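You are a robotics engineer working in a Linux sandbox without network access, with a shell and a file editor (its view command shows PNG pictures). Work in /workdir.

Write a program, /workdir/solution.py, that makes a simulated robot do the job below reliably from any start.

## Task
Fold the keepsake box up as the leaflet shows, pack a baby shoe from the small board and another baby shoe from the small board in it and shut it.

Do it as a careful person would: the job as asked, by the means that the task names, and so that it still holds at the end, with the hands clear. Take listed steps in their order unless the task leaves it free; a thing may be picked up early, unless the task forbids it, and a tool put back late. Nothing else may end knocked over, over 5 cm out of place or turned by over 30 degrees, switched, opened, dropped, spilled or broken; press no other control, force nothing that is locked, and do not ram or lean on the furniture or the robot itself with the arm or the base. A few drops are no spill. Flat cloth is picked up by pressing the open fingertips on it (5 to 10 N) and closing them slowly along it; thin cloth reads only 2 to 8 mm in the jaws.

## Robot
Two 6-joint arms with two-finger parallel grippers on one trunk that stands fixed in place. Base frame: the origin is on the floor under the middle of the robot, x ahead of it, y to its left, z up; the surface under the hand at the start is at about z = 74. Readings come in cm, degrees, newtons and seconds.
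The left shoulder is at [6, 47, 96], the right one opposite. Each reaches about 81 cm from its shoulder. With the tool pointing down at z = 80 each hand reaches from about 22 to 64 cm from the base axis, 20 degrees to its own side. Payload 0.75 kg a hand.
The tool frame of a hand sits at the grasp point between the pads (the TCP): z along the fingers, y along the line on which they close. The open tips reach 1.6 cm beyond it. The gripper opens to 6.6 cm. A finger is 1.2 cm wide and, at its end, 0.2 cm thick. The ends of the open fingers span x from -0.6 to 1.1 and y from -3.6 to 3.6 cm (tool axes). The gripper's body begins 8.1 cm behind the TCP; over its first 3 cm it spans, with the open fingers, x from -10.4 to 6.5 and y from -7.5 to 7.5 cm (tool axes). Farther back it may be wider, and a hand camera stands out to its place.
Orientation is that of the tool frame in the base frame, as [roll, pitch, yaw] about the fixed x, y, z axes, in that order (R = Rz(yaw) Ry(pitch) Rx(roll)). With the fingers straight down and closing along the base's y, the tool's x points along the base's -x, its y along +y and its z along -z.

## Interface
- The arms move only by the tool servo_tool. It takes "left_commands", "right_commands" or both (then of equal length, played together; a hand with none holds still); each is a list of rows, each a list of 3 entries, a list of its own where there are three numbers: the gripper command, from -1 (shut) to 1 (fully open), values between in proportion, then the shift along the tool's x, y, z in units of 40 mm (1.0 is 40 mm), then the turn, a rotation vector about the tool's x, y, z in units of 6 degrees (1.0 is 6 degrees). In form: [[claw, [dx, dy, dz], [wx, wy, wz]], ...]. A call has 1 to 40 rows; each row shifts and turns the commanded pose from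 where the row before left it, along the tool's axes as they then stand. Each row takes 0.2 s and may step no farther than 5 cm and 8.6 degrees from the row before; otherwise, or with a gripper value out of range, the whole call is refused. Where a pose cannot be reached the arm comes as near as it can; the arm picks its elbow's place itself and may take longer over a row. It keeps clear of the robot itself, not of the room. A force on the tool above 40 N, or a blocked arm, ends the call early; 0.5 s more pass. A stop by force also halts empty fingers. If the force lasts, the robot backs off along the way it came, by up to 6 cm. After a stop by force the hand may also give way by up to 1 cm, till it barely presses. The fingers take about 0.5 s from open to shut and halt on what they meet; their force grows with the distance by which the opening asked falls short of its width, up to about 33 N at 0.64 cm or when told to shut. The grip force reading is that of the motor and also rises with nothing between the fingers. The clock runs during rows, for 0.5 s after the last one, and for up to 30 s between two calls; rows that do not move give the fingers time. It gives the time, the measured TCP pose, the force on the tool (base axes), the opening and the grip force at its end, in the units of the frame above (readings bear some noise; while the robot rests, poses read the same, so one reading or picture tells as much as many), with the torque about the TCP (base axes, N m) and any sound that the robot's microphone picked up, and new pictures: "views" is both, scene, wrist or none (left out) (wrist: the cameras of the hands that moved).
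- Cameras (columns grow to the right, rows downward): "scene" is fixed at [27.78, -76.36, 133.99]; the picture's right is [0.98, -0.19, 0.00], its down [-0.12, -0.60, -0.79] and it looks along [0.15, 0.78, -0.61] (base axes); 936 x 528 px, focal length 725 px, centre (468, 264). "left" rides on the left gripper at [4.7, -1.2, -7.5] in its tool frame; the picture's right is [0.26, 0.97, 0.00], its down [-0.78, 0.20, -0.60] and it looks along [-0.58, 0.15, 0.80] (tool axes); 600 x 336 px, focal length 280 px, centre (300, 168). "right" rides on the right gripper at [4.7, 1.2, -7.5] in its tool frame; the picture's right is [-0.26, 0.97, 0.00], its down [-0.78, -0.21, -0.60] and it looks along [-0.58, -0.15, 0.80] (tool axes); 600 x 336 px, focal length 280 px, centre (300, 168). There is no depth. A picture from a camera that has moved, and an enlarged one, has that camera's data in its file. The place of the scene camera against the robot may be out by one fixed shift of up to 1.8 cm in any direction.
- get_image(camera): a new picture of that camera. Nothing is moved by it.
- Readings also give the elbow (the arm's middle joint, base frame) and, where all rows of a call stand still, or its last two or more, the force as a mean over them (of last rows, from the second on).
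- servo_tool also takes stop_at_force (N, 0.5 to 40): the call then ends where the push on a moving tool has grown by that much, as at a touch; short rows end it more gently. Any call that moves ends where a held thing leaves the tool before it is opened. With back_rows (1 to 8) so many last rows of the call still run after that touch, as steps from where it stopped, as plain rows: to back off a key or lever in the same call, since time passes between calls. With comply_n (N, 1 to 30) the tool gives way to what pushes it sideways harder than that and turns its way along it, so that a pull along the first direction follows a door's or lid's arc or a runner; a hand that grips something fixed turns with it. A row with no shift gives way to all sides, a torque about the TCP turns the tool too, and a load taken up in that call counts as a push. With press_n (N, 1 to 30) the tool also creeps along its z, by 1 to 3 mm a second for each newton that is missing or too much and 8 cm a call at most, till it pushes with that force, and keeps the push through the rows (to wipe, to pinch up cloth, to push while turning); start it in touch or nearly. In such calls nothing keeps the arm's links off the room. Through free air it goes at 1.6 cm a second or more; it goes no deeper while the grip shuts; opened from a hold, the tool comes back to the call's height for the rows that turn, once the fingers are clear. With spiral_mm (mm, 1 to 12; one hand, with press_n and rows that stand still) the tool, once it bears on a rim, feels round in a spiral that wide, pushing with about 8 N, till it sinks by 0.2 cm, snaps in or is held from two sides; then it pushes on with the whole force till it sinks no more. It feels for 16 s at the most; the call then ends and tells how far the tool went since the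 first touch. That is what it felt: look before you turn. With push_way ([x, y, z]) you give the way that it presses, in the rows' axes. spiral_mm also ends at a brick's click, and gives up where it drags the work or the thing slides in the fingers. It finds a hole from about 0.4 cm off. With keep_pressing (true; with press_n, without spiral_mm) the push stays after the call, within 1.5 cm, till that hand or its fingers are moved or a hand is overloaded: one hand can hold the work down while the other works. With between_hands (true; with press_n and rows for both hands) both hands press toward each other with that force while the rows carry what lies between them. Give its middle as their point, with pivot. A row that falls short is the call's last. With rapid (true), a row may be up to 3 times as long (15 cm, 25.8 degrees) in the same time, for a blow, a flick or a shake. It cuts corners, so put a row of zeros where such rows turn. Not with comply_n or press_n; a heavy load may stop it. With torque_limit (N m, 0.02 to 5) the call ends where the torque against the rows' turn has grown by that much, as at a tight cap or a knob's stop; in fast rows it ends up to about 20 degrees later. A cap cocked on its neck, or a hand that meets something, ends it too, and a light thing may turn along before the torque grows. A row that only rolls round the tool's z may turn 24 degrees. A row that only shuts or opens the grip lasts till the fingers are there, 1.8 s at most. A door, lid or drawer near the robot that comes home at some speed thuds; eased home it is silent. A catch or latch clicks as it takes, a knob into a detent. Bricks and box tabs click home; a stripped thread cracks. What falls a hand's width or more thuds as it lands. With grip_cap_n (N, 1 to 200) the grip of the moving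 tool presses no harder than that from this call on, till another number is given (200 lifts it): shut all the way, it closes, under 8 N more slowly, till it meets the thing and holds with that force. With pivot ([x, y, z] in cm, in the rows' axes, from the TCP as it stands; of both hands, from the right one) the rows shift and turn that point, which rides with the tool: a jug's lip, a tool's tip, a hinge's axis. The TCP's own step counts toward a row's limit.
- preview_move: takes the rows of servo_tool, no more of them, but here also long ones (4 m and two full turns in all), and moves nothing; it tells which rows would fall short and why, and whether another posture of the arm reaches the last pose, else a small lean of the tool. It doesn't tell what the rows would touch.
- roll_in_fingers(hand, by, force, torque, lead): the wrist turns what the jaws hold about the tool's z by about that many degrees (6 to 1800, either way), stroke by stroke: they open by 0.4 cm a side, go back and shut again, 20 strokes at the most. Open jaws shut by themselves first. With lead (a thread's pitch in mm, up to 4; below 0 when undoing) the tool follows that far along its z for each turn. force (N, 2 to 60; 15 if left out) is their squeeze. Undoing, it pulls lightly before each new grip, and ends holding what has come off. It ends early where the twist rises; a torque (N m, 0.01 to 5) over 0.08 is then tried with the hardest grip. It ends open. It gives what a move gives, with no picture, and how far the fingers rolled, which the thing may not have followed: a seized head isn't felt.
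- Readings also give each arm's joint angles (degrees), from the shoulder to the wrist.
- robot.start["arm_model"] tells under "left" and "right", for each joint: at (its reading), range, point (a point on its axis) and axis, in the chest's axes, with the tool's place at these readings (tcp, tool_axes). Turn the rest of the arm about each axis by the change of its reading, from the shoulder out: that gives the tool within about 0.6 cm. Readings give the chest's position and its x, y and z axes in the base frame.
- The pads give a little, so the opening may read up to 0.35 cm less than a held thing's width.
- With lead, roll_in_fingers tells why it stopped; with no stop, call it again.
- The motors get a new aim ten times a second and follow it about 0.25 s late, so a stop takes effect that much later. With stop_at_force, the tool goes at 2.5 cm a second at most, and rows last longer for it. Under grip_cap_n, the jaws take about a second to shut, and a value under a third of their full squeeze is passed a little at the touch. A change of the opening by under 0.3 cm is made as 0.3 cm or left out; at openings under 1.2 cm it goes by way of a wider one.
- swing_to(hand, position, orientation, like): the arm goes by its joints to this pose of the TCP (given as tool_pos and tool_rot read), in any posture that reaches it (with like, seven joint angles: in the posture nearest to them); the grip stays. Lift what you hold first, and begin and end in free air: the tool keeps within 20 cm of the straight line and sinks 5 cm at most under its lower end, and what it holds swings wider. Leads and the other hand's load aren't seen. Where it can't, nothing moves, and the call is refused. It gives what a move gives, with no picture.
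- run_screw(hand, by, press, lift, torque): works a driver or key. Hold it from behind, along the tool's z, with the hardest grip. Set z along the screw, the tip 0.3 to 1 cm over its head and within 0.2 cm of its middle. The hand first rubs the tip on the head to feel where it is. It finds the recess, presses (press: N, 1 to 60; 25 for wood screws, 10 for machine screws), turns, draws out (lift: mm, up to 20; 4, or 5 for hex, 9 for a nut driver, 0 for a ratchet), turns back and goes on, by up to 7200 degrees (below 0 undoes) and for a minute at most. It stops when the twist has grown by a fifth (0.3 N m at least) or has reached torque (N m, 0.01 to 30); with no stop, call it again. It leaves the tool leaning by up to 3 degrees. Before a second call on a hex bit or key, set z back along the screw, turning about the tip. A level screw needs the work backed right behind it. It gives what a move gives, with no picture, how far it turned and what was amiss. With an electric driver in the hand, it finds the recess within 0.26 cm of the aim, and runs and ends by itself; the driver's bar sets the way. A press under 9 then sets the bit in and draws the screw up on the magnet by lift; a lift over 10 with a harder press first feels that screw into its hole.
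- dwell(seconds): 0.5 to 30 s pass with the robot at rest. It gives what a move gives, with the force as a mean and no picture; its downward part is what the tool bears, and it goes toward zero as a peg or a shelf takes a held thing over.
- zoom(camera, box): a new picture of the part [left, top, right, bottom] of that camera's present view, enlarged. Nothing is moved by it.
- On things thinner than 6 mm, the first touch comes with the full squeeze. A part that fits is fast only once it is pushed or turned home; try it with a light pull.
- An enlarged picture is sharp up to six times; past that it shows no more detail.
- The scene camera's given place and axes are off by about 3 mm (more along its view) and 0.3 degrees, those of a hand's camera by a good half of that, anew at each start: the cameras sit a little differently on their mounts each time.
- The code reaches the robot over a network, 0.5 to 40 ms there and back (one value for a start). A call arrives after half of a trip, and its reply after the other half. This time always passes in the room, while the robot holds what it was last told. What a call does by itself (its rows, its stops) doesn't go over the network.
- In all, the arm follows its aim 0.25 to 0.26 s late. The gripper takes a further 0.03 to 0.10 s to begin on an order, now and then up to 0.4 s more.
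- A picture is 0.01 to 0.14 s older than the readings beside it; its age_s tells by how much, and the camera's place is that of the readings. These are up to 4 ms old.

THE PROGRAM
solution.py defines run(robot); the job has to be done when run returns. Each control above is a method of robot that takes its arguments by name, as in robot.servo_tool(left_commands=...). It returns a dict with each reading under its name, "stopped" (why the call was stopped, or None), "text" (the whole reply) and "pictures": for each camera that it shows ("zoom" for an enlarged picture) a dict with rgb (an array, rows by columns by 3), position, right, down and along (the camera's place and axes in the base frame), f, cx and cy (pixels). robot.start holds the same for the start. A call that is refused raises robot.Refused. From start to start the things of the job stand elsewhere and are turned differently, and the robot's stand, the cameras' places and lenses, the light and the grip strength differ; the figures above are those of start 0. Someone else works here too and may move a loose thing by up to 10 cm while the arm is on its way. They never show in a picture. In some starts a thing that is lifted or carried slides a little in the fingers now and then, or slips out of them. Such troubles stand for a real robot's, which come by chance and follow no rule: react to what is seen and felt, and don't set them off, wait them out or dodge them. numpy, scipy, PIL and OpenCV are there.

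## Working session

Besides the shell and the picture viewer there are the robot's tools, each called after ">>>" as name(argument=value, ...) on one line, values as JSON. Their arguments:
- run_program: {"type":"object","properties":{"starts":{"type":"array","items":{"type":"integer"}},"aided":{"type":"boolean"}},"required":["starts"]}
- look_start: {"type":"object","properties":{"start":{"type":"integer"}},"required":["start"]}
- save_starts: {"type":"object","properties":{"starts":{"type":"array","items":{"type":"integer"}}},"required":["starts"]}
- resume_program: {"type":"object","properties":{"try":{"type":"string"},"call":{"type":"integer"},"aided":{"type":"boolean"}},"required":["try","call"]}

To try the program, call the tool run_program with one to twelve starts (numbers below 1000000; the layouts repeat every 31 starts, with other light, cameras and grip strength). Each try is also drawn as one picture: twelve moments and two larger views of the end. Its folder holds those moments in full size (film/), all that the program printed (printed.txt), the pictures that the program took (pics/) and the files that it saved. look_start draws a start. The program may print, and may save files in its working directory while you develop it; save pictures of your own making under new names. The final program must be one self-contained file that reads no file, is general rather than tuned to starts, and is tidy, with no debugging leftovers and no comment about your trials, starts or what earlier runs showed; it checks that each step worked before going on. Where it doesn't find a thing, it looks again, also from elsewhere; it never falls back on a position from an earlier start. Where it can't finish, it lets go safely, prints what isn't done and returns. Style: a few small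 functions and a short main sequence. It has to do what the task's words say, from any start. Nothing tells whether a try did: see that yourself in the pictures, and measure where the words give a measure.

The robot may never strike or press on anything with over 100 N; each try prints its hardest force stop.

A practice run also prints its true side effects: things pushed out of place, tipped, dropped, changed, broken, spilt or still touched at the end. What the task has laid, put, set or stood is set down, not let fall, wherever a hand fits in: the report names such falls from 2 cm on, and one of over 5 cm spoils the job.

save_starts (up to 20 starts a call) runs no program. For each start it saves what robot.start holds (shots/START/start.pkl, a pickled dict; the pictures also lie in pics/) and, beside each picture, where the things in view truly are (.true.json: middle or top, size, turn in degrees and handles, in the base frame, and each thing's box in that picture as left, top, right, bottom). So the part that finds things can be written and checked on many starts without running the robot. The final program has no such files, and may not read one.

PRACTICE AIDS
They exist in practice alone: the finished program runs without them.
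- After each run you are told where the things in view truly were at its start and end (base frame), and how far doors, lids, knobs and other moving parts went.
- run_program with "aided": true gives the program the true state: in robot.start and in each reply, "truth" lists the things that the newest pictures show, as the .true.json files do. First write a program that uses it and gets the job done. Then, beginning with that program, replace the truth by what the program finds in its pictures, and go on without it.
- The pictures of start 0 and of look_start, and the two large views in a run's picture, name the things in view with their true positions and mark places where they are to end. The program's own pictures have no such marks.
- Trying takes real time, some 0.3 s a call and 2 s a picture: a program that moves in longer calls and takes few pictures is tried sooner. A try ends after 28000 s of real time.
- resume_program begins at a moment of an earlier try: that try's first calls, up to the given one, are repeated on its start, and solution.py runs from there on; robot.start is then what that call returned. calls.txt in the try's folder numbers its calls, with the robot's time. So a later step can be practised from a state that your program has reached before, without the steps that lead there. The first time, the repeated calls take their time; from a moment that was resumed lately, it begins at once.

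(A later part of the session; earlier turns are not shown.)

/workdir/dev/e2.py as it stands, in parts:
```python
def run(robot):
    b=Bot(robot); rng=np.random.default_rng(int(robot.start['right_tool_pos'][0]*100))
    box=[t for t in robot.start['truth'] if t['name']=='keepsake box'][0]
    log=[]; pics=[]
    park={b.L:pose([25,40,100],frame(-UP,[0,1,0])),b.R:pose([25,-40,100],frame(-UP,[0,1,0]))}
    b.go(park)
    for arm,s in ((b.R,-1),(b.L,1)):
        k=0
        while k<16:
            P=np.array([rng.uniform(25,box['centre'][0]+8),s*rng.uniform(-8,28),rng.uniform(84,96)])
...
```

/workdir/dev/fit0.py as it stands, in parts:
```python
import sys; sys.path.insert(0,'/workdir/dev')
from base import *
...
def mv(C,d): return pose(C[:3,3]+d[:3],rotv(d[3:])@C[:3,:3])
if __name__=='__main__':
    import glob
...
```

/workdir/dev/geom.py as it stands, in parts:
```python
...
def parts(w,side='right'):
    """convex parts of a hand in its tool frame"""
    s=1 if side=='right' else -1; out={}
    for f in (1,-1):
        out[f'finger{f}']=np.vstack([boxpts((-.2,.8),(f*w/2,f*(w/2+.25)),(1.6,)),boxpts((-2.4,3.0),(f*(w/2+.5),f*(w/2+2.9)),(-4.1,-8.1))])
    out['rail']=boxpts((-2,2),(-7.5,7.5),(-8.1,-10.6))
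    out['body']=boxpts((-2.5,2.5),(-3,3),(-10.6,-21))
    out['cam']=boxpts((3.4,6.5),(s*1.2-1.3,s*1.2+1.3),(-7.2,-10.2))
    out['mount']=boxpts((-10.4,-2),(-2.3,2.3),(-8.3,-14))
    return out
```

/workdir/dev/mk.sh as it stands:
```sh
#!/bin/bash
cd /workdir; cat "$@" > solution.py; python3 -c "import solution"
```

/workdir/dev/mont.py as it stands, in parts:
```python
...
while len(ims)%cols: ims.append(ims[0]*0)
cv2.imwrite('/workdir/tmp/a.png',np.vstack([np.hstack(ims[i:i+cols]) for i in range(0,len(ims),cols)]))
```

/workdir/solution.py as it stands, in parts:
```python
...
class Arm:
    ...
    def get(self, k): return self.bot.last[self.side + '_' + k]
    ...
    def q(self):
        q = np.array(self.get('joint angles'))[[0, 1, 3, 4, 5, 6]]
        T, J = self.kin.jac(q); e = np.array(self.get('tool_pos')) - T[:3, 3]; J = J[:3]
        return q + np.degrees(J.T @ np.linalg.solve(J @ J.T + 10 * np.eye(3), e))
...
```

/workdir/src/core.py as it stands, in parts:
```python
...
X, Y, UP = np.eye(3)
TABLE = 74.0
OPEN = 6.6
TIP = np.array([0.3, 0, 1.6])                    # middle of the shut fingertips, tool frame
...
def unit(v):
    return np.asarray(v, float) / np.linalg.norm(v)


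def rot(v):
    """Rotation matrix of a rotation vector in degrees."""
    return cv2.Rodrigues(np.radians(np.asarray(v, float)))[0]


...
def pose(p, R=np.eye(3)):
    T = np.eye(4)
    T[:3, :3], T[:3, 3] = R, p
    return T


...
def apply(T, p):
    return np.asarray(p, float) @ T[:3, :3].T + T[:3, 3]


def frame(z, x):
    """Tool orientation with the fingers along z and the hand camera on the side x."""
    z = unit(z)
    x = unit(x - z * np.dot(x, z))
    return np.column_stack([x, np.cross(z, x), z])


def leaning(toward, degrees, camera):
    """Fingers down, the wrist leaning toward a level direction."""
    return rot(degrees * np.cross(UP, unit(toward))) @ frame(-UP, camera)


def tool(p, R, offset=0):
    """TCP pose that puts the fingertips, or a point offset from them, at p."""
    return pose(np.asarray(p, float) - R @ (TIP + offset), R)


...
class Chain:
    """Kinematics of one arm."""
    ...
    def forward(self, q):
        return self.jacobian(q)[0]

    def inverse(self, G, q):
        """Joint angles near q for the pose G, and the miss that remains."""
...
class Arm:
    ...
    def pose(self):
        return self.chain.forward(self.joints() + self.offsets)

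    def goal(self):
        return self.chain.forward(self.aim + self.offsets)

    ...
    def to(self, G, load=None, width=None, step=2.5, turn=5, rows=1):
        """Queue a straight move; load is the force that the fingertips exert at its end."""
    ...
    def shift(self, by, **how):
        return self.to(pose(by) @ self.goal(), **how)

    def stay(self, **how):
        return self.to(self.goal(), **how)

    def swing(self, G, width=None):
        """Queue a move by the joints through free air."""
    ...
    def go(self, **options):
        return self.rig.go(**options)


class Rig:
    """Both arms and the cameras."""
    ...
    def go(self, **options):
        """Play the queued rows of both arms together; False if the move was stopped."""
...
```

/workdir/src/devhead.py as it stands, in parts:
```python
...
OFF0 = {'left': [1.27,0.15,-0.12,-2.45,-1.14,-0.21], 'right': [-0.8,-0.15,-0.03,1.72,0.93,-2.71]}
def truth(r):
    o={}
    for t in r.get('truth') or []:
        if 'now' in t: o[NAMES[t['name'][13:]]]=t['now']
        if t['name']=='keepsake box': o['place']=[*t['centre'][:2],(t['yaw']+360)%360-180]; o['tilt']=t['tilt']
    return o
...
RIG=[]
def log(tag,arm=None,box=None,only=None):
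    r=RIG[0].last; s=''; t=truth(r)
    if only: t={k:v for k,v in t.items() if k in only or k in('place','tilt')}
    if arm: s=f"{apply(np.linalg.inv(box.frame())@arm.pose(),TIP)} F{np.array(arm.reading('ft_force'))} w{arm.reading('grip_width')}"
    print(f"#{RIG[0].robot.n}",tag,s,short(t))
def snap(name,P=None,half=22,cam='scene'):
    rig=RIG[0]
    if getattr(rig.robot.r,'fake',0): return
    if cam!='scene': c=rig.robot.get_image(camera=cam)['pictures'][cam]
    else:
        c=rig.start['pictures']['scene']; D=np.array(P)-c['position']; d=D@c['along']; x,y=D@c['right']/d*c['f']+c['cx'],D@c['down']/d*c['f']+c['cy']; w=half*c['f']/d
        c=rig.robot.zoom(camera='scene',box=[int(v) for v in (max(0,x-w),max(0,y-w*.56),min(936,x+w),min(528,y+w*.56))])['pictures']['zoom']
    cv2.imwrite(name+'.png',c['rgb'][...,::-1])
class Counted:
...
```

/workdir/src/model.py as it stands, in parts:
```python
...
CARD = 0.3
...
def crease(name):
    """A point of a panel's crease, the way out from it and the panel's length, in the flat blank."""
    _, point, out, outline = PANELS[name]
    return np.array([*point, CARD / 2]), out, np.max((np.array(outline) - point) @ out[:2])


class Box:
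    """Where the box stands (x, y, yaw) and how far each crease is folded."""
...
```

```bash
cd /workdir; cat > src/steps.py <<'EOF'
# ---------------------------------------------------------------- basic moves

CREASE_TORQUE = 23.     # N cm at which a long crease yields


def hover(arm, G, width, height=8):
    """Queue a move to a place above the pose G."""
    return arm.swing(pose(height * UP) @ G, width)


def withdraw(arm, height=8):
    """Queue a move off the work, straight up."""
    if arm.load.any():
        arm.stay(load=0)
    arm.free = True
    return arm.shift(height * UP, step=1.5)


def park(arm):
    """Queue a move to the arm's own side, clear of the other arm."""
    return arm.swing(tool([36, arm.sign * 27, TABLE + 20], leaning(arm.sign * Y, 10, arm.sign * Y)))


def press(arm, G, force):
    """Queue a gentle landing at the pose G that ends with the given push."""
    arm.to(pose(1.5 * UP) @ G, step=2).to(pose(.1 * UP) @ G, step=.5)
    return arm.stay(load=-force * UP, rows=3)


def holding(box, arm, spot, lean=30):
    """Pose of the shut fingertips on a spot of the flat card, leaning to the arm's own side."""
    B = box.frame()
    side = arm.sign * B[:3, 1]
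    return tool(apply(B, [*spot, CARD]), leaning(side, lean, -side))


def hold(box, arm, spot, lean=30, force=13):
    G = holding(box, arm, spot, lean)
    hover(arm, G, 0).go()
    press(arm, G, force).go()


def slide(rig, box, place, spots):
    """Drag the box to a place under the fingertips; spots maps an arm to its spot and lean."""
    for arm, (spot, lean) in spots.items():
        if not arm.load.any():
            hover(arm, holding(box, arm, spot, lean), 0)
    if any(arm.rows for arm in spots):
        rig.go()
    for arm, (spot, lean) in spots.items():
        if not arm.load.any():
            press(arm, holding(box, arm, spot, lean), 7)
    if any(arm.rows for arm in spots):
        rig.go()
    start, change = box.place, place - box.place
    count = int(max(np.linalg.norm(change[:2]) / 1.0, abs(change[2]) / 2.5)) + 1
    for s in np.arange(1, count + 1) / count:
        box.place = start + s * change
        for arm, (spot, lean) in spots.items():
            G = pose(.1 * UP) @ holding(box, arm, spot, lean)
            pull = unit(G[:3, 3] - arm.goal()[:3, 3]) * [1, 1, 0]
            arm.to(G, load=2.2 * pull - 7 * UP, step=3, turn=6)
    for arm in spots:
        arm.stay(load=-7 * UP)
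    rig.go()


# ---------------------------------------------------------------- folding

def raise_flap(box, arm, name, lean, along, length=None, camera=-1):
    """Hook one finger under the edge of a panel that lies on the table, and swing it upright.

    The fingertip first lifts the cut edge a little by friction at one of its corners, then rolls
    toward `lean` so that its other corner gets under the card.
    """
    point, out, span = crease(name)
    span = length or span
    B = box.frame()
    hinge = apply(B, (point + along * lean) * [1, 1, 0])
    out, lean = B[:3, :3] @ out, B[:3, :3] @ lean
    upright = frame(-UP, camera * lean)
    corner = upright.T @ (OPEN / 2 * out - .5 * lean)

    def radial(angle):
        return rot(angle * np.cross(out, UP)) @ out

    def hand(p, tilt, roll, yaw=0):
        R = rot(yaw * np.cross(lean, out)) @ rot(tilt * np.cross(UP, out)) @ rot(roll * np.cross(UP, lean)) @ upright
        return tool(p, R, corner)

    edge = hinge + span * out
    G = hand(edge + .8 * out, 8, -3, 10)
    hover(arm, G, OPEN).go()
    press(arm, G, 1.5).go(); log('down', arm, box, [name])
    arm.to(hand(edge, 8, -3, 10), load=-1.5 * UP - 2 * out, step=.3).stay(load=-1.5 * UP - 7 * out, rows=3).go(); log('edge', arm, box, [name])
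    arm.to(hand(edge + .55 * UP, 8, 27, 10), load=-7 * out, turn=2.5).go(); log('roll', arm, box, [name])
    arm.to(hand(edge + .55 * UP, 14, 27, -2), turn=2.5).go(); log('yaw', arm, box, [name])
    for angle, inset, tilt, push in ((15, 0, 14, 6), (30, 0, 14, 6), (45, 0, 14, 5), (58, .3, 12, 3), (72, 1, 8, 1), (90, 1.8, 3, 0)):
        reach = span - inset
        load = min(1, angle / 22) * CREASE_TORQUE / reach * radial(angle + 90) - push * radial(angle)
        arm.to(hand(hinge + reach * radial(angle), tilt, 27 - angle / 8), load=load, step=.5).go(); log(f'arc{angle}', arm, box, [name,'top','inner'])
    arm.to(hand(hinge + (span - 1.5) * radial(50), 3, 16), load=0, step=1)
    withdraw(arm).go()
    box.angles[name] = 60


def overfold(target):
    """The angle to which a crease is bent so that it springs back to the target."""
    return (target + 17) / .85


def crease_to(box, arm, name, target, spot, fingers, camera, start=None):
    """Take a standing panel in the jaws and bend it about its crease, so that it rests at the target.

    The spot and the fingers' way are given in the flat blank; camera tells on which side the hand's camera is.
    """
    grip = tool([*spot, CARD / 2], frame(fingers, camera * np.cross(UP, fingers)))
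    now = box.angles[name]
    start = now if start is None else start
    jaws = box.frame(name, start) @ grip
    middle = (apply(box.frame(name), [*spot, CARD / 2]) - apply(jaws, TIP)) * [1, 1, 0]
    hover(arm, pose(middle) @ jaws, OPEN * .7).go()
    arm.free = False
    arm.to(pose(middle) @ jaws, step=1.5).to(jaws, width=0, rows=6).stay(rows=2).go(); log('clamp', arm, box, [name])
    peak = overfold(target)
    for angle in np.linspace(start, peak, int(abs(peak - start) / 5) + 2)[1:]:
        arm.to(box.frame(name, angle) @ grip, turn=6)
    arm.go(); log(f'peak{peak:.0f}', arm, box, [name])
    for angle in np.linspace(peak, target, 8)[1:]:
        arm.to(box.frame(name, angle) @ grip, turn=6)
    arm.stay(width=3, rows=3)
    withdraw(arm).go(); log('rest', arm, box, [name])
    box.angles[name] = target


def stand_wall(box, arm, name, target, along):
    """Bend a raised side wall or lid flap to its angle, holding it from above."""
    point, out, span = crease(name)
    lean = -Y if out[0] else -X
    spot = point + along * lean + (span - 3.2) * out
    fingers = -unit(out + .2 * lean)
    crease_to(box, arm, name, target, spot[:2], fingers, np.sign(np.cross(UP, fingers) @ -lean), 90)


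def fold_ear(box, arm, side, end):
    s, e = (1 if side == 'far' else -1), (1 if end == 'front' else -1)
    crease_to(box, arm, f'{side} {end} ear', 83, (s * 11, e * 11.4), -s * X, -e if s < 0 else -e)


def roll_over(rig, box):
    """Turn the top of the front wall in over the ears and pinch it until its tabs click into the floor."""
    arm, B = rig.left, box.frame()

    def hand(outer, inner):
        outer, inner = np.array([0, *outer]), np.array([0, *inner])
        across = unit(outer - inner)
        G = tool((outer + inner) / 2, frame(np.cross(across, X), -X))
        return dict(G=B @ G, width=np.linalg.norm(outer - inner))

    def inner_tip(angle, reach=4.2):
        a = np.radians(angle)
        return np.array([8.1 - reach * np.sin(a) - min(angle, 150) / 150 * .7, 5.8 + reach * np.cos(a)])

    def push(angle):
        a = np.radians(angle)
        return B[:3, :3] @ [0, -5 * np.cos(a) + 2.5 * np.sin(a), -5 * np.sin(a) - 2.5 * np.cos(a)]

    first = hand((18.5, 4.6), (15.3, 9.5))
    hover(arm, first['G'], first['width']).go()
    arm.to(**first).go()
    arm.to(**hand((11.6, 5), (8.4, 10)), load=-2 * B[:3, 1] - 1.5 * UP, step=1).go(); log('up', arm, box, ['front', 'top', 'inner'])
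    for angle, outer in ((22, (9.8, 4.7)), (45, (8.5, 4.2)), (68, (8.4, 4)), (90, (8.4, 4))):
        arm.to(**hand(outer, inner_tip(angle)), load=push(angle), step=.7, turn=3).go(); log(f'over{angle}', arm, box, ['front', 'top', 'inner','far wall','near wall','far front ear','near front ear'])
    snap('over90', apply(B, [0, 5, 4]), 16)
    park(withdraw(rig.right, 12)).go()
    for angle, outer in ((115, (8.4, 3.6)), (140, (8.4, 2.6)), (160, (8.4, 1.9))):
        arm.to(**hand(outer, inner_tip(angle)), load=-UP * (170 - angle) / 15, step=.7, turn=3).go(); log(f'over{angle}', arm, box, ['front', 'top', 'inner','far wall','near wall','far front ear','near front ear'])
    snap('over160', apply(B, [0, 5, 4]), 16)
    arm.free = False
    arm.to(hand((8.4, 1.6), (7.3, 1.6))['G'], width=0, load=0, rows=5).stay(rows=3).go(); log('pinch', arm, box); print(rig.last['text'][:300])
    arm.stay(width=4, rows=3).go(); log('open', arm, box)
    withdraw(arm, 10).go(); log('open', arm, box)
    box.angles.update(front=90, top=90, inner=90)


def fold_sides(rig, box):
    left, right = rig.arms
    away = np.clip(box.place[0], 40.5, 41)
    B = box.frame()
    spots = {left: ((np.clip(36 - apply(B, [0, 11, 0])[0], -6, 6), 11), 30),
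             right: ((np.clip(36 - apply(B, [0, -19, 0])[0], -6, 6), -19), 15)}
    slide(rig, box, np.array([35, -9, 0]), spots)
    park(withdraw(right)); withdraw(left).go(); look(rig, box)
    hold(box, left, (2, 2))
    raise_flap(box, right, 'far wall', -Y, 4)
    park(withdraw(left)).go(); look(rig, box)
    stand_wall(box, right, 'far wall', 86, 2)
    park(right).go(); look(rig, box)
    slide(rig, box, np.array([away, -7, -6]), {left: ((0, 11), 30), right: ((0, -19), 15)})
    park(withdraw(right)); withdraw(left).go(); look(rig, box)
    hold(box, left, (-1, 2))
    raise_flap(box, right, 'near wall', -Y, 3)
    park(withdraw(left)).go(); look(rig, box)
    stand_wall(box, right, 'near wall', 86, 2)
    park(right).go(); look(rig, box)


def fold_ears(rig, box):
    left, right = rig.arms
    slide(rig, box, np.array([36, -5, 0]), {left: ((0, 16), 25), right: ((0, -19), 15)})
    for arm, other, end in ((right, left, 'back'), (left, right, 'front')):
        park(withdraw(arm)) if arm.load.any() else None
        if other.load.any():
            other.stay(load=-13 * UP).go()
        else:
            hold(box, other, (0, -19), 15)
        look(rig, box)
        for side in ('far', 'near'):
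            fold_ear(box, arm, side, end)
        park(arm).go()
        if arm is right:
            park(withdraw(left)).go()
    park(withdraw(right)).go(); look(rig, box)


def fold_front(rig, box):
    left, right = rig.arms
    hold(box, right, (0, -1.5), 22)
    look(rig, box)
    raise_flap(box, left, 'front', -X, 0, length=11.63, camera=1)
    look(rig, box)
    roll_over(rig, box)
    park(left).go(); look(rig, box)


EOF
cat > src/devmain.py <<'EOF'
def look(rig, box):
    t=truth(rig.last)
    if 'place' in t: box.place=np.array(t['place'],float)
    box.angles.update({k:v for k,v in t.items() if k in box.angles})
def setup(robot):
    robot=Counted(robot)
    if 'arm_model' not in robot.start or 'scene' not in robot.start.get('pictures',{}):
        s0=pickle.load(open('/workdir/shots/0/start.pkl','rb'))
        robot.start=dict(robot.start,arm_model=s0['arm_model'],pictures=s0['pictures']); robot.start.setdefault('chest position',s0['chest position'])
    rig=Rig(robot); RIG[:]=[rig]
    for a in rig.arms:
        a.offsets=np.array(OFF0[a.side])*(not getattr(robot.r,'fake',0))
    box=Box([41,-1.6,9]); RIG.append(box); look(rig,box)
    return rig,box
def refresh(rig,box):
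    if not getattr(rig.robot.r,'fake',0):
        rig.last=dict(rig.last,truth=rig.robot.get_image(camera='scene')['truth'])
    look(rig,box)
EOF
cat > src/m1.py <<'EOF'
def run(robot):
    rig,box=setup(robot)
    park(rig.left); park(rig.right).go(); refresh(rig,box)
    fold_sides(rig,box); log('SIDES')
    fold_ears(rig,box); log('EARS')
    fold_front(rig,box); log('FRONT')
EOF
cat > dev/fake.py <<'EOF'
import sys,pickle,numpy as np,importlib,io,contextlib
sys.path.insert(0,'/workdir'); sys.path.insert(0,'/workdir/dev')
import solution as S
from scipy.spatial import cKDTree
import itertools
def hullpts(a,b,n=6):
    out=[]
    for s in np.linspace(0,1,n):
        x0,x1,y0,y1,z=np.array(a)*(1-s)+np.array(b)*s
        for x in np.linspace(x0,x1,max(2,int(abs(x1-x0)/1.)+1)):
            for y in np.linspace(y0,y1,max(2,int(abs(y1-y0)/1.)+1)): out.append((x,y,z))
    return np.array(out)
def hand(w,side):
    s=1 if side=='right' else -1; P={}
    for f in (1,-1):
        P[f'finger{f}']=np.vstack([hullpts((-.2,.8,f*w/2,f*(w/2+.25),1.6),(-2.4,2.8,f*(w/2+.5),f*(w/2+2.9),-4.1),8),hullpts((-2.4,2.8,f*(w/2+.5),f*(w/2+2.9),-4.1),(-2.4,2.8,f*(w/2+.5),f*(w/2+2.9),-8.1),4)])
    P['rail']=hullpts((-2.6,2.6,-7.5,7.5,-8.1),(-2.6,2.6,-7.5,7.5,-10.6),3)
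    P['body']=hullpts((-3,3,-3,3,-10.6),(-3,3,-3,3,-23),10)
    P['cam']=hullpts((3.4,6.5,s*1.2-1.3,s*1.2+1.3,-7.2),(3.4,6.5,s*1.2-1.3,s*1.2+1.3,-10.2),3)
    P['mount']=hullpts((-10.8,-2,-2.5,2.5,-8.3),(-10.8,-2,-2.5,2.5,-14),5)
    return np.vstack(list(P.values())),np.concatenate([[k]*len(v) for k,v in P.items()])
class Fake:
    fake=1
    class Refused(Exception): pass
    def __init__(s,n,state=None):
        s.start=pickle.load(open(f'/workdir/shots/{n}/start.pkl','rb')); s.ch={a:S.Chain(s.start,a) for a in('left','right')}
        s.q={a:np.array(s.start[a+'_joint angles'])[S.JOINTS] for a in s.ch}; s.w={a:6.6 for a in s.ch}; s.T={a:s.ch[a].forward(s.q[a]) for a in s.ch}; s.n=0; s.t=0; s.trace=[]
        s.start=dict(s.start,**s.reply())
    def reply(s):
        r={'stopped':None,'text':''}
        for a in s.ch:
            r[a+'_tool_pos']=s.ch[a].forward(s.q[a])[:3,3]; r[a+'_joint angles']=np.insert(s.q[a],2,0); r[a+'_grip_width']=max(s.w[a],.3); r[a+'_ft_force']=np.zeros(3)
        return r
    def servo_tool(s,left_commands=None,right_commands=None,**o):
        s.n+=1; C={'left':left_commands,'right':right_commands}; W={}
        def warn(k,v,txt):
            if k not in W or v<W[k][0]: W[k]=(v,txt)
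        n=len(left_commands or right_commands); s.t+=.2*n+.5
        for i in range(n):
            pts={}
            for a in s.ch:
                if C[a]:
                    c,d,r=C[a][i]; assert np.linalg.norm(d)*4<5 and np.linalg.norm(r)*6<8.6,(s.n,d,r)
                    s.T[a]=s.T[a]@S.pose(np.array(d)*4,S.rot(np.array(r)*6)); s.w[a]=(c+1)*3.3
                    s.q[a],m=s.ch[a].inverse(s.T[a],s.q[a]); q=s.q[a]
                    if m>.1: warn(a+'miss',-m,f'{a} miss {m:.1f}')
                    if abs(q[4])<18: warn(a+'pitch',abs(q[4]),f'{a} pitch {q[4]:.0f}')
                    if abs(q[5])>168: warn(a+'roll',-abs(q[5]),f'{a} roll {q[5]:.0f}')
                    d=np.linalg.norm(s.T[a][:3,3]-20*s.T[a][:3,2]-s.ch[a].points[1])
                    if d>58: warn(a+'far',-d,f'{a} reach {d:.1f}')
                ar=[x for x in S.RIG[0].arms if x.side==a][0]
                T=s.ch[a].forward(s.q[a]-(ar.bend+S.LAG*ar.way)*1) if ar.load.any() else s.T[a]
                P,N=hand(s.w[a],a); P=S.apply(T,P); pts[a]=(P,N)
                if C[a]:
                    k=(P[:,0]<19)&(P[:,2]<84)
                    if k.any(): warn(a+'stand',P[k,0].min(),f'{a} {N[k][0]} near stand x={P[k,0].min():.1f} z={P[k,2].min():.1f}')
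                    lf=51+(P[:,2]-74)*.5-P[:,0]; k=(lf<0)&(abs(P[:,1])<20)
                    if k.any(): warn(a+'leaf',lf[k].min(),f'{a} {N[k][0]} leaflet {lf[k].min():.1f}')
                    body=np.array(['finger' not in x for x in N])
                    if P[body,2].min()<75.5: warn(a+'table',P[body,2].min(),f'{a} body z {P[body,2].min():.1f}')
                    k=(P[:,1]>17)&(P[:,2]<79)
                    if k.any(): warn(a+'shoe',P[k,2].min(),f'{a} {N[k][0]} in shoe zone y={P[k,1].max():.1f} z={P[k,2].min():.1f}')
            d,j=cKDTree(pts['left'][0]).query(pts['right'][0],distance_upper_bound=3); k=d.argmin()
            if d[k]<2.5: warn('hands',d[k],f"hands {d[k]:.1f} L.{pts['left'][1][j[k]]} R.{pts['right'][1][k]} row{i}/{n}")
        if W:
            f=sys._getframe(); st=[]
            while f:
                if f.f_code.co_filename.endswith('solution.py') and f.f_code.co_name not in('f','go','run'): st.append(f'{f.f_code.co_name}:{f.f_lineno}')
                f=f.f_back
            print('!!',s.n,'<'.join(st),'; '.join(v[1] for v in W.values()),file=sys.stderr)
        return s.reply()
if __name__=='__main__':
    f=Fake(int(sys.argv[1]) if len(sys.argv)>1 else 0)
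    with contextlib.redirect_stdout(io.StringIO()) as o: S.run(f)
    print('calls',f.n,'time',f.t, o.getvalue().strip().split('\n')[-1][:200])
EOF
cat > dev/b.sh <<'EOF'
#!/bin/bash
cd /workdir; cat src/core.py src/model.py src/devhead.py src/steps.py src/devmain.py "$@" > solution.py; python3 -c "import solution"
EOF
chmod +x dev/b.sh; dev/b.sh src/m1.py; time python3 dev/fake.py 2>&1 | tail -40
```

```text
!! 3 slide:386<fold_sides:524 left mount in shoe zone y=24.5 z=77.7
!! 4 slide:397<fold_sides:524 left mount in shoe zone y=17.3 z=77.9
!! 10 raise_flap:427<fold_sides:527 right finger1 leaflet -0.1
!! 11 raise_flap:428<fold_sides:527 right rail leaflet -0.4
!! 12 raise_flap:429<fold_sides:527 right rail leaflet -0.4
Traceback (most recent call last):
  File "/workdir/dev/fake.py", line 74, in <module>
    with contextlib.redirect_stdout(io.StringIO()) as o: S.run(f)
                                                         ~~~~~^^^
  File "/workdir/solution.py", line 589, in run
    fold_sides(rig,box); log('SIDES')
    ~~~~~~~~~~^^^^^^^^^
  File "/workdir/solution.py", line 529, in fold_sides
    stand_wall(box, right, 'far wall', 86, 2)
    ~~~~~~~~~~^^^^^^^^^^^^^^^^^^^^^^^^^^^^^^^
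  File "/workdir/solution.py", line 474, in stand_wall
    crease_to(box, arm, name, target, spot[:2], fingers, np.sign(np.cross(UP, fingers) @ -lean), 90)
    ~~~~~~~~~^^^^^^^^^^^^^^^^^^^^^^^^^^^^^^^^^^^^^^^^^^^^^^^^^^^^^^^^^^^^^^^^^^^^^^^^^^^^^^^^^^^^^^^
  File "/workdir/solution.py", line 459, in crease_to
    arm.to(box.frame(name, angle) @ grip, turn=6)
    ~~~~~~^^^^^^^^^^^^^^^^^^^^^^^^^^^^^^^^^^^^^^^
  File "/workdir/solution.py", line 181, in to
    raise Failure(f'the {self.side} hand cannot reach {np.round(G[:3, 3])}')
solution.Failure: the right hand cannot reach [ 41. -12.  77.]
real	0m2.864s
user	0m2.909s
sys	0m0.059s
```

```bash
cd /workdir; ls; wc -l src/*; cat dev/b.sh; cat src/core.py
```

```text
dev
pics
runs
shots
solution.py
src
start0
tmp
  236 src/core.py
   34 src/devhead.py
   18 src/devmain.py
    6 src/m1.py
   62 src/model.py
  235 src/steps.py
  591 total
#!/bin/bash
cd /workdir; cat src/core.py src/model.py src/devhead.py src/steps.py src/devmain.py "$@" > solution.py; python3 -c "import solution"
import cv2
import numpy as np
from scipy.ndimage import map_coordinates
from scipy.optimize import least_squares
from scipy.spatial.transform import Rotation

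X, Y, UP = np.eye(3)
TABLE = 74.0
OPEN = 6.6
TIP = np.array([0.3, 0, 1.6])                    # middle of the shut fingertips, tool frame
LAG = np.array([.2, .65, .45, .2, .2, .4])       # degrees by which friction holds each joint back
GIVE = np.array([.7, .2, .28, .7, .42, 2.])      # degrees by which each joint yields per N m
JOINTS = [0, 1, 3, 4, 5, 6]


class Failure(Exception):
    """A step of the job could not be completed."""


# ---------------------------------------------------------------- geometry

def unit(v):
    return np.asarray(v, float) / np.linalg.norm(v)


def rot(v):
    """Rotation matrix of a rotation vector in degrees."""
    return cv2.Rodrigues(np.radians(np.asarray(v, float)))[0]


def rotvec(R):
    return Rotation.from_matrix(R).as_rotvec(degrees=True)


def pose(p, R=np.eye(3)):
    T = np.eye(4)
    T[:3, :3], T[:3, 3] = R, p
    return T


def about(point, v):
    """Turn by the rotation vector v about an axis through point."""
    R = rot(v)
    return pose(point - R @ point, R)


def apply(T, p):
    return np.asarray(p, float) @ T[:3, :3].T + T[:3, 3]


def frame(z, x):
    """Tool orientation with the fingers along z and the hand camera on the side x."""
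    z = unit(z)
    x = unit(x - z * np.dot(x, z))
    return np.column_stack([x, np.cross(z, x), z])


def leaning(toward, degrees, camera):
    """Fingers down, the wrist leaning toward a level direction."""
    return rot(degrees * np.cross(UP, unit(toward))) @ frame(-UP, camera)


def tool(p, R, offset=0):
    """TCP pose that puts the fingertips, or a point offset from them, at p."""
    return pose(np.asarray(p, float) - R @ (TIP + offset), R)


def blend(A, B, s):
    turn = rotvec(A[:3, :3].T @ B[:3, :3])
    return pose(A[:3, 3] + s * (B[:3, 3] - A[:3, 3]), A[:3, :3] @ rot(s * turn))


def gap(A, B):
    """Distance and angle between two poses."""
    return np.linalg.norm(B[:3, 3] - A[:3, 3]), np.linalg.norm(rotvec(A[:3, :3].T @ B[:3, :3]))


# ---------------------------------------------------------------- arms

class Chain:
    """Kinematics of one arm."""

    def __init__(self, start, side):
        model, chest = start['arm_model'][side], np.array(start['chest position'])
        self.at = np.array(model['at'])[JOINTS]
        self.limits = np.array(model['range'])[JOINTS].T
        self.points = np.array(model['point'])[JOINTS] + chest
        self.axes = np.array([unit(model['axis'][i]) for i in JOINTS])
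        axes = Rotation.from_matrix(np.transpose(model['tool_axes'])).as_matrix()
        self.home = pose(model['tcp'] + chest, axes)

    def jacobian(self, q):
        T, points, axes = np.eye(4), [], []
        for point, axis, angle in zip(self.points, self.axes, q - self.at):
            points.append(apply(T, point))
            axes.append(T[:3, :3] @ axis)
            T = T @ about(point, axis * angle)
        T = T @ self.home
        return T, np.vstack([np.cross(axes, T[:3, 3] - points).T, np.transpose(axes)])

    def forward(self, q):
        return self.jacobian(q)[0]

    def inverse(self, G, q):
        """Joint angles near q for the pose G, and the miss that remains."""
        for _ in range(40):
            T, J = self.jacobian(q)
            error = np.r_[G[:3, 3] - T[:3, 3], 20 * cv2.Rodrigues(G[:3, :3] @ T[:3, :3].T)[0].ravel()]
            if np.abs(error).max() < 2e-3:
                break
            J[3:] *= 20
            step = np.degrees(np.linalg.solve(J.T @ J + .3 * np.eye(6), J.T @ error))
            q = np.clip(q + step * min(1, 25 / np.abs(step).max()), *self.limits)
        return q, np.abs(error).max()

    def solve(self, G):
        """Joint angles for the pose G with the elbow up and the wrist bent down."""
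        out = G[:3, 3] - 20 * G[:3, 2] - self.points[1]
        waist = self.axes[0][2] * np.degrees(np.arctan2(out[1], out[0]))
        spin = rotvec(frame(G[:3, 2], -out * [1, 1, 0] - 30 * UP).T @ G[:3, :3])[2]
        tries = [self.inverse(G, np.array([waist, 25, 80, 0, 60, np.clip(s * spin, -170, 170)])) for s in (1, -1)]
        return min(tries, key=lambda t: (t[1] > .05, t[0][4] < 0, abs(t[0][3])))


class Arm:
    """Queues the rows of one arm, with allowance for its joint offsets, friction and give."""

    def __init__(self, rig, side):
        self.rig, self.side = rig, side
        self.sign = 1 if side == 'left' else -1
        self.chain = Chain(rig.start, side)
        self.offsets = np.zeros(6)
        self.width = self.reading('grip_width')
        self.free = True
        self.rows = []
        self.reset()

    def reset(self):
        self.way, self.bend, self.load = np.zeros(6), np.zeros(6), np.zeros(3)
        self.aim = self.joints()

    def reading(self, name):
        return self.rig.last[f'{self.side}_{name}']

    def joints(self):
        """Joint readings, refined by the finer reading of the TCP."""
        q = np.array(self.reading('joint angles'))[JOINTS]
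        T, J = self.chain.jacobian(q)
        J, error = J[:3], self.reading('tool_pos') - T[:3, 3]
        return q + np.degrees(J.T @ np.linalg.solve(J @ J.T + 10 * np.eye(3), error))

    def pose(self):
        return self.chain.forward(self.joints() + self.offsets)

    def goal(self):
        return self.chain.forward(self.aim + self.offsets)

    def command(self):
        return self.chain.forward(self.aim + self.bend + LAG * self.way)

    def row(self, q, load, width):
        T, J = self.chain.jacobian(q)
        bend = GIVE * (J.T @ np.r_[load, np.cross(T[:3, :3] @ TIP, load)]) / 100
        before, q = self.command(), q - self.offsets
        self.way = np.clip(self.way + (q + bend - self.aim - self.bend) / .06, -1, 1)
        self.aim, self.bend, self.load, self.width = q, bend, load, width
        D = np.linalg.inv(before) @ self.command()
        claw = min(1., 2 * width / OPEN - 1)
        self.rows.append([claw, (D[:3, 3] / 4).tolist(), (rotvec(D[:3, :3]) / 6).tolist()])

    def to(self, G, load=None, width=None, step=2.5, turn=5, rows=1):
        """Queue a straight move; load is the force that the fingertips exert at its end."""
        A, load0, width0 = self.goal(), self.load, self.width
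        load = load0 if load is None else load * np.ones(3)
        width = width0 if width is None else width
        distance, angle = gap(A, G)
        count = max(rows, int(max(distance / step, angle / turn, np.linalg.norm(load - load0) / 4)) + 1)
        for s in np.arange(1, count + 1) / count:
            q, miss = self.chain.inverse(blend(A, G, s), self.aim + self.offsets)
            if miss > .5:
                raise Failure(f'the {self.side} hand cannot reach {np.round(G[:3, 3])}')
            self.row(q, load0 + s * (load - load0), width0 + s * (width - width0))
        return self

    def shift(self, by, **how):
        return self.to(pose(by) @ self.goal(), **how)

    def stay(self, **how):
        return self.to(self.goal(), **how)

    def swing(self, G, width=None):
        """Queue a move by the joints through free air."""
        q0, (q1, miss) = self.aim + self.offsets, self.chain.solve(G)
        if miss > .5:
            raise Failure(f'the {self.side} hand cannot reach {np.round(G[:3, 3])}')
        path = np.linspace(q0, q1, 21)
        poses = [self.chain.forward(q) for q in path]
        steps = np.array([gap(a, b) for a, b in zip(poses, poses[1:])]) / [3.2, 6]
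        cost = np.r_[0, np.cumsum(np.maximum(steps.max(1), np.abs(q1 - q0).max() / 160 + 1e-6))]
        for c in np.linspace(0, cost[-1], int(cost[-1]) + 2)[1:]:
            s = np.interp(c, cost, np.linspace(0, 1, 21))
            self.row(q0 + s * (q1 - q0), np.zeros(3), self.width if width is None else width)
        return self

    def go(self, **options):
        return self.rig.go(**options)


class Rig:
    """Both arms and the cameras."""

    def __init__(self, robot):
        self.robot = robot
        self.start = self.last = robot.start
        self.left, self.right = self.arms = Arm(self, 'left'), Arm(self, 'right')

    def go(self, **options):
        """Play the queued rows of both arms together; False if the move was stopped."""
        moving = [arm for arm in self.arms if arm.rows]
        count = max(len(arm.rows) for arm in moving)
        rows = {}
        for arm in moving:
            still = [arm.rows[-1][0], [0, 0, 0], [0, 0, 0]]
            rows[f'{arm.side}_commands'], arm.rows = arm.rows + [still] * (count - len(arm.rows)), []
        for i in range(0, count, 40):
            self.last = self.robot.servo_tool(**{key: r[i:i + 40] for key, r in rows.items()}, **options)
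            if self.last['stopped']:
                for arm in moving:
                    arm.reset()
                return False
        for arm in moving:
            if arm.free and not arm.load.any():
                arm.aim = arm.joints()
        return True
```

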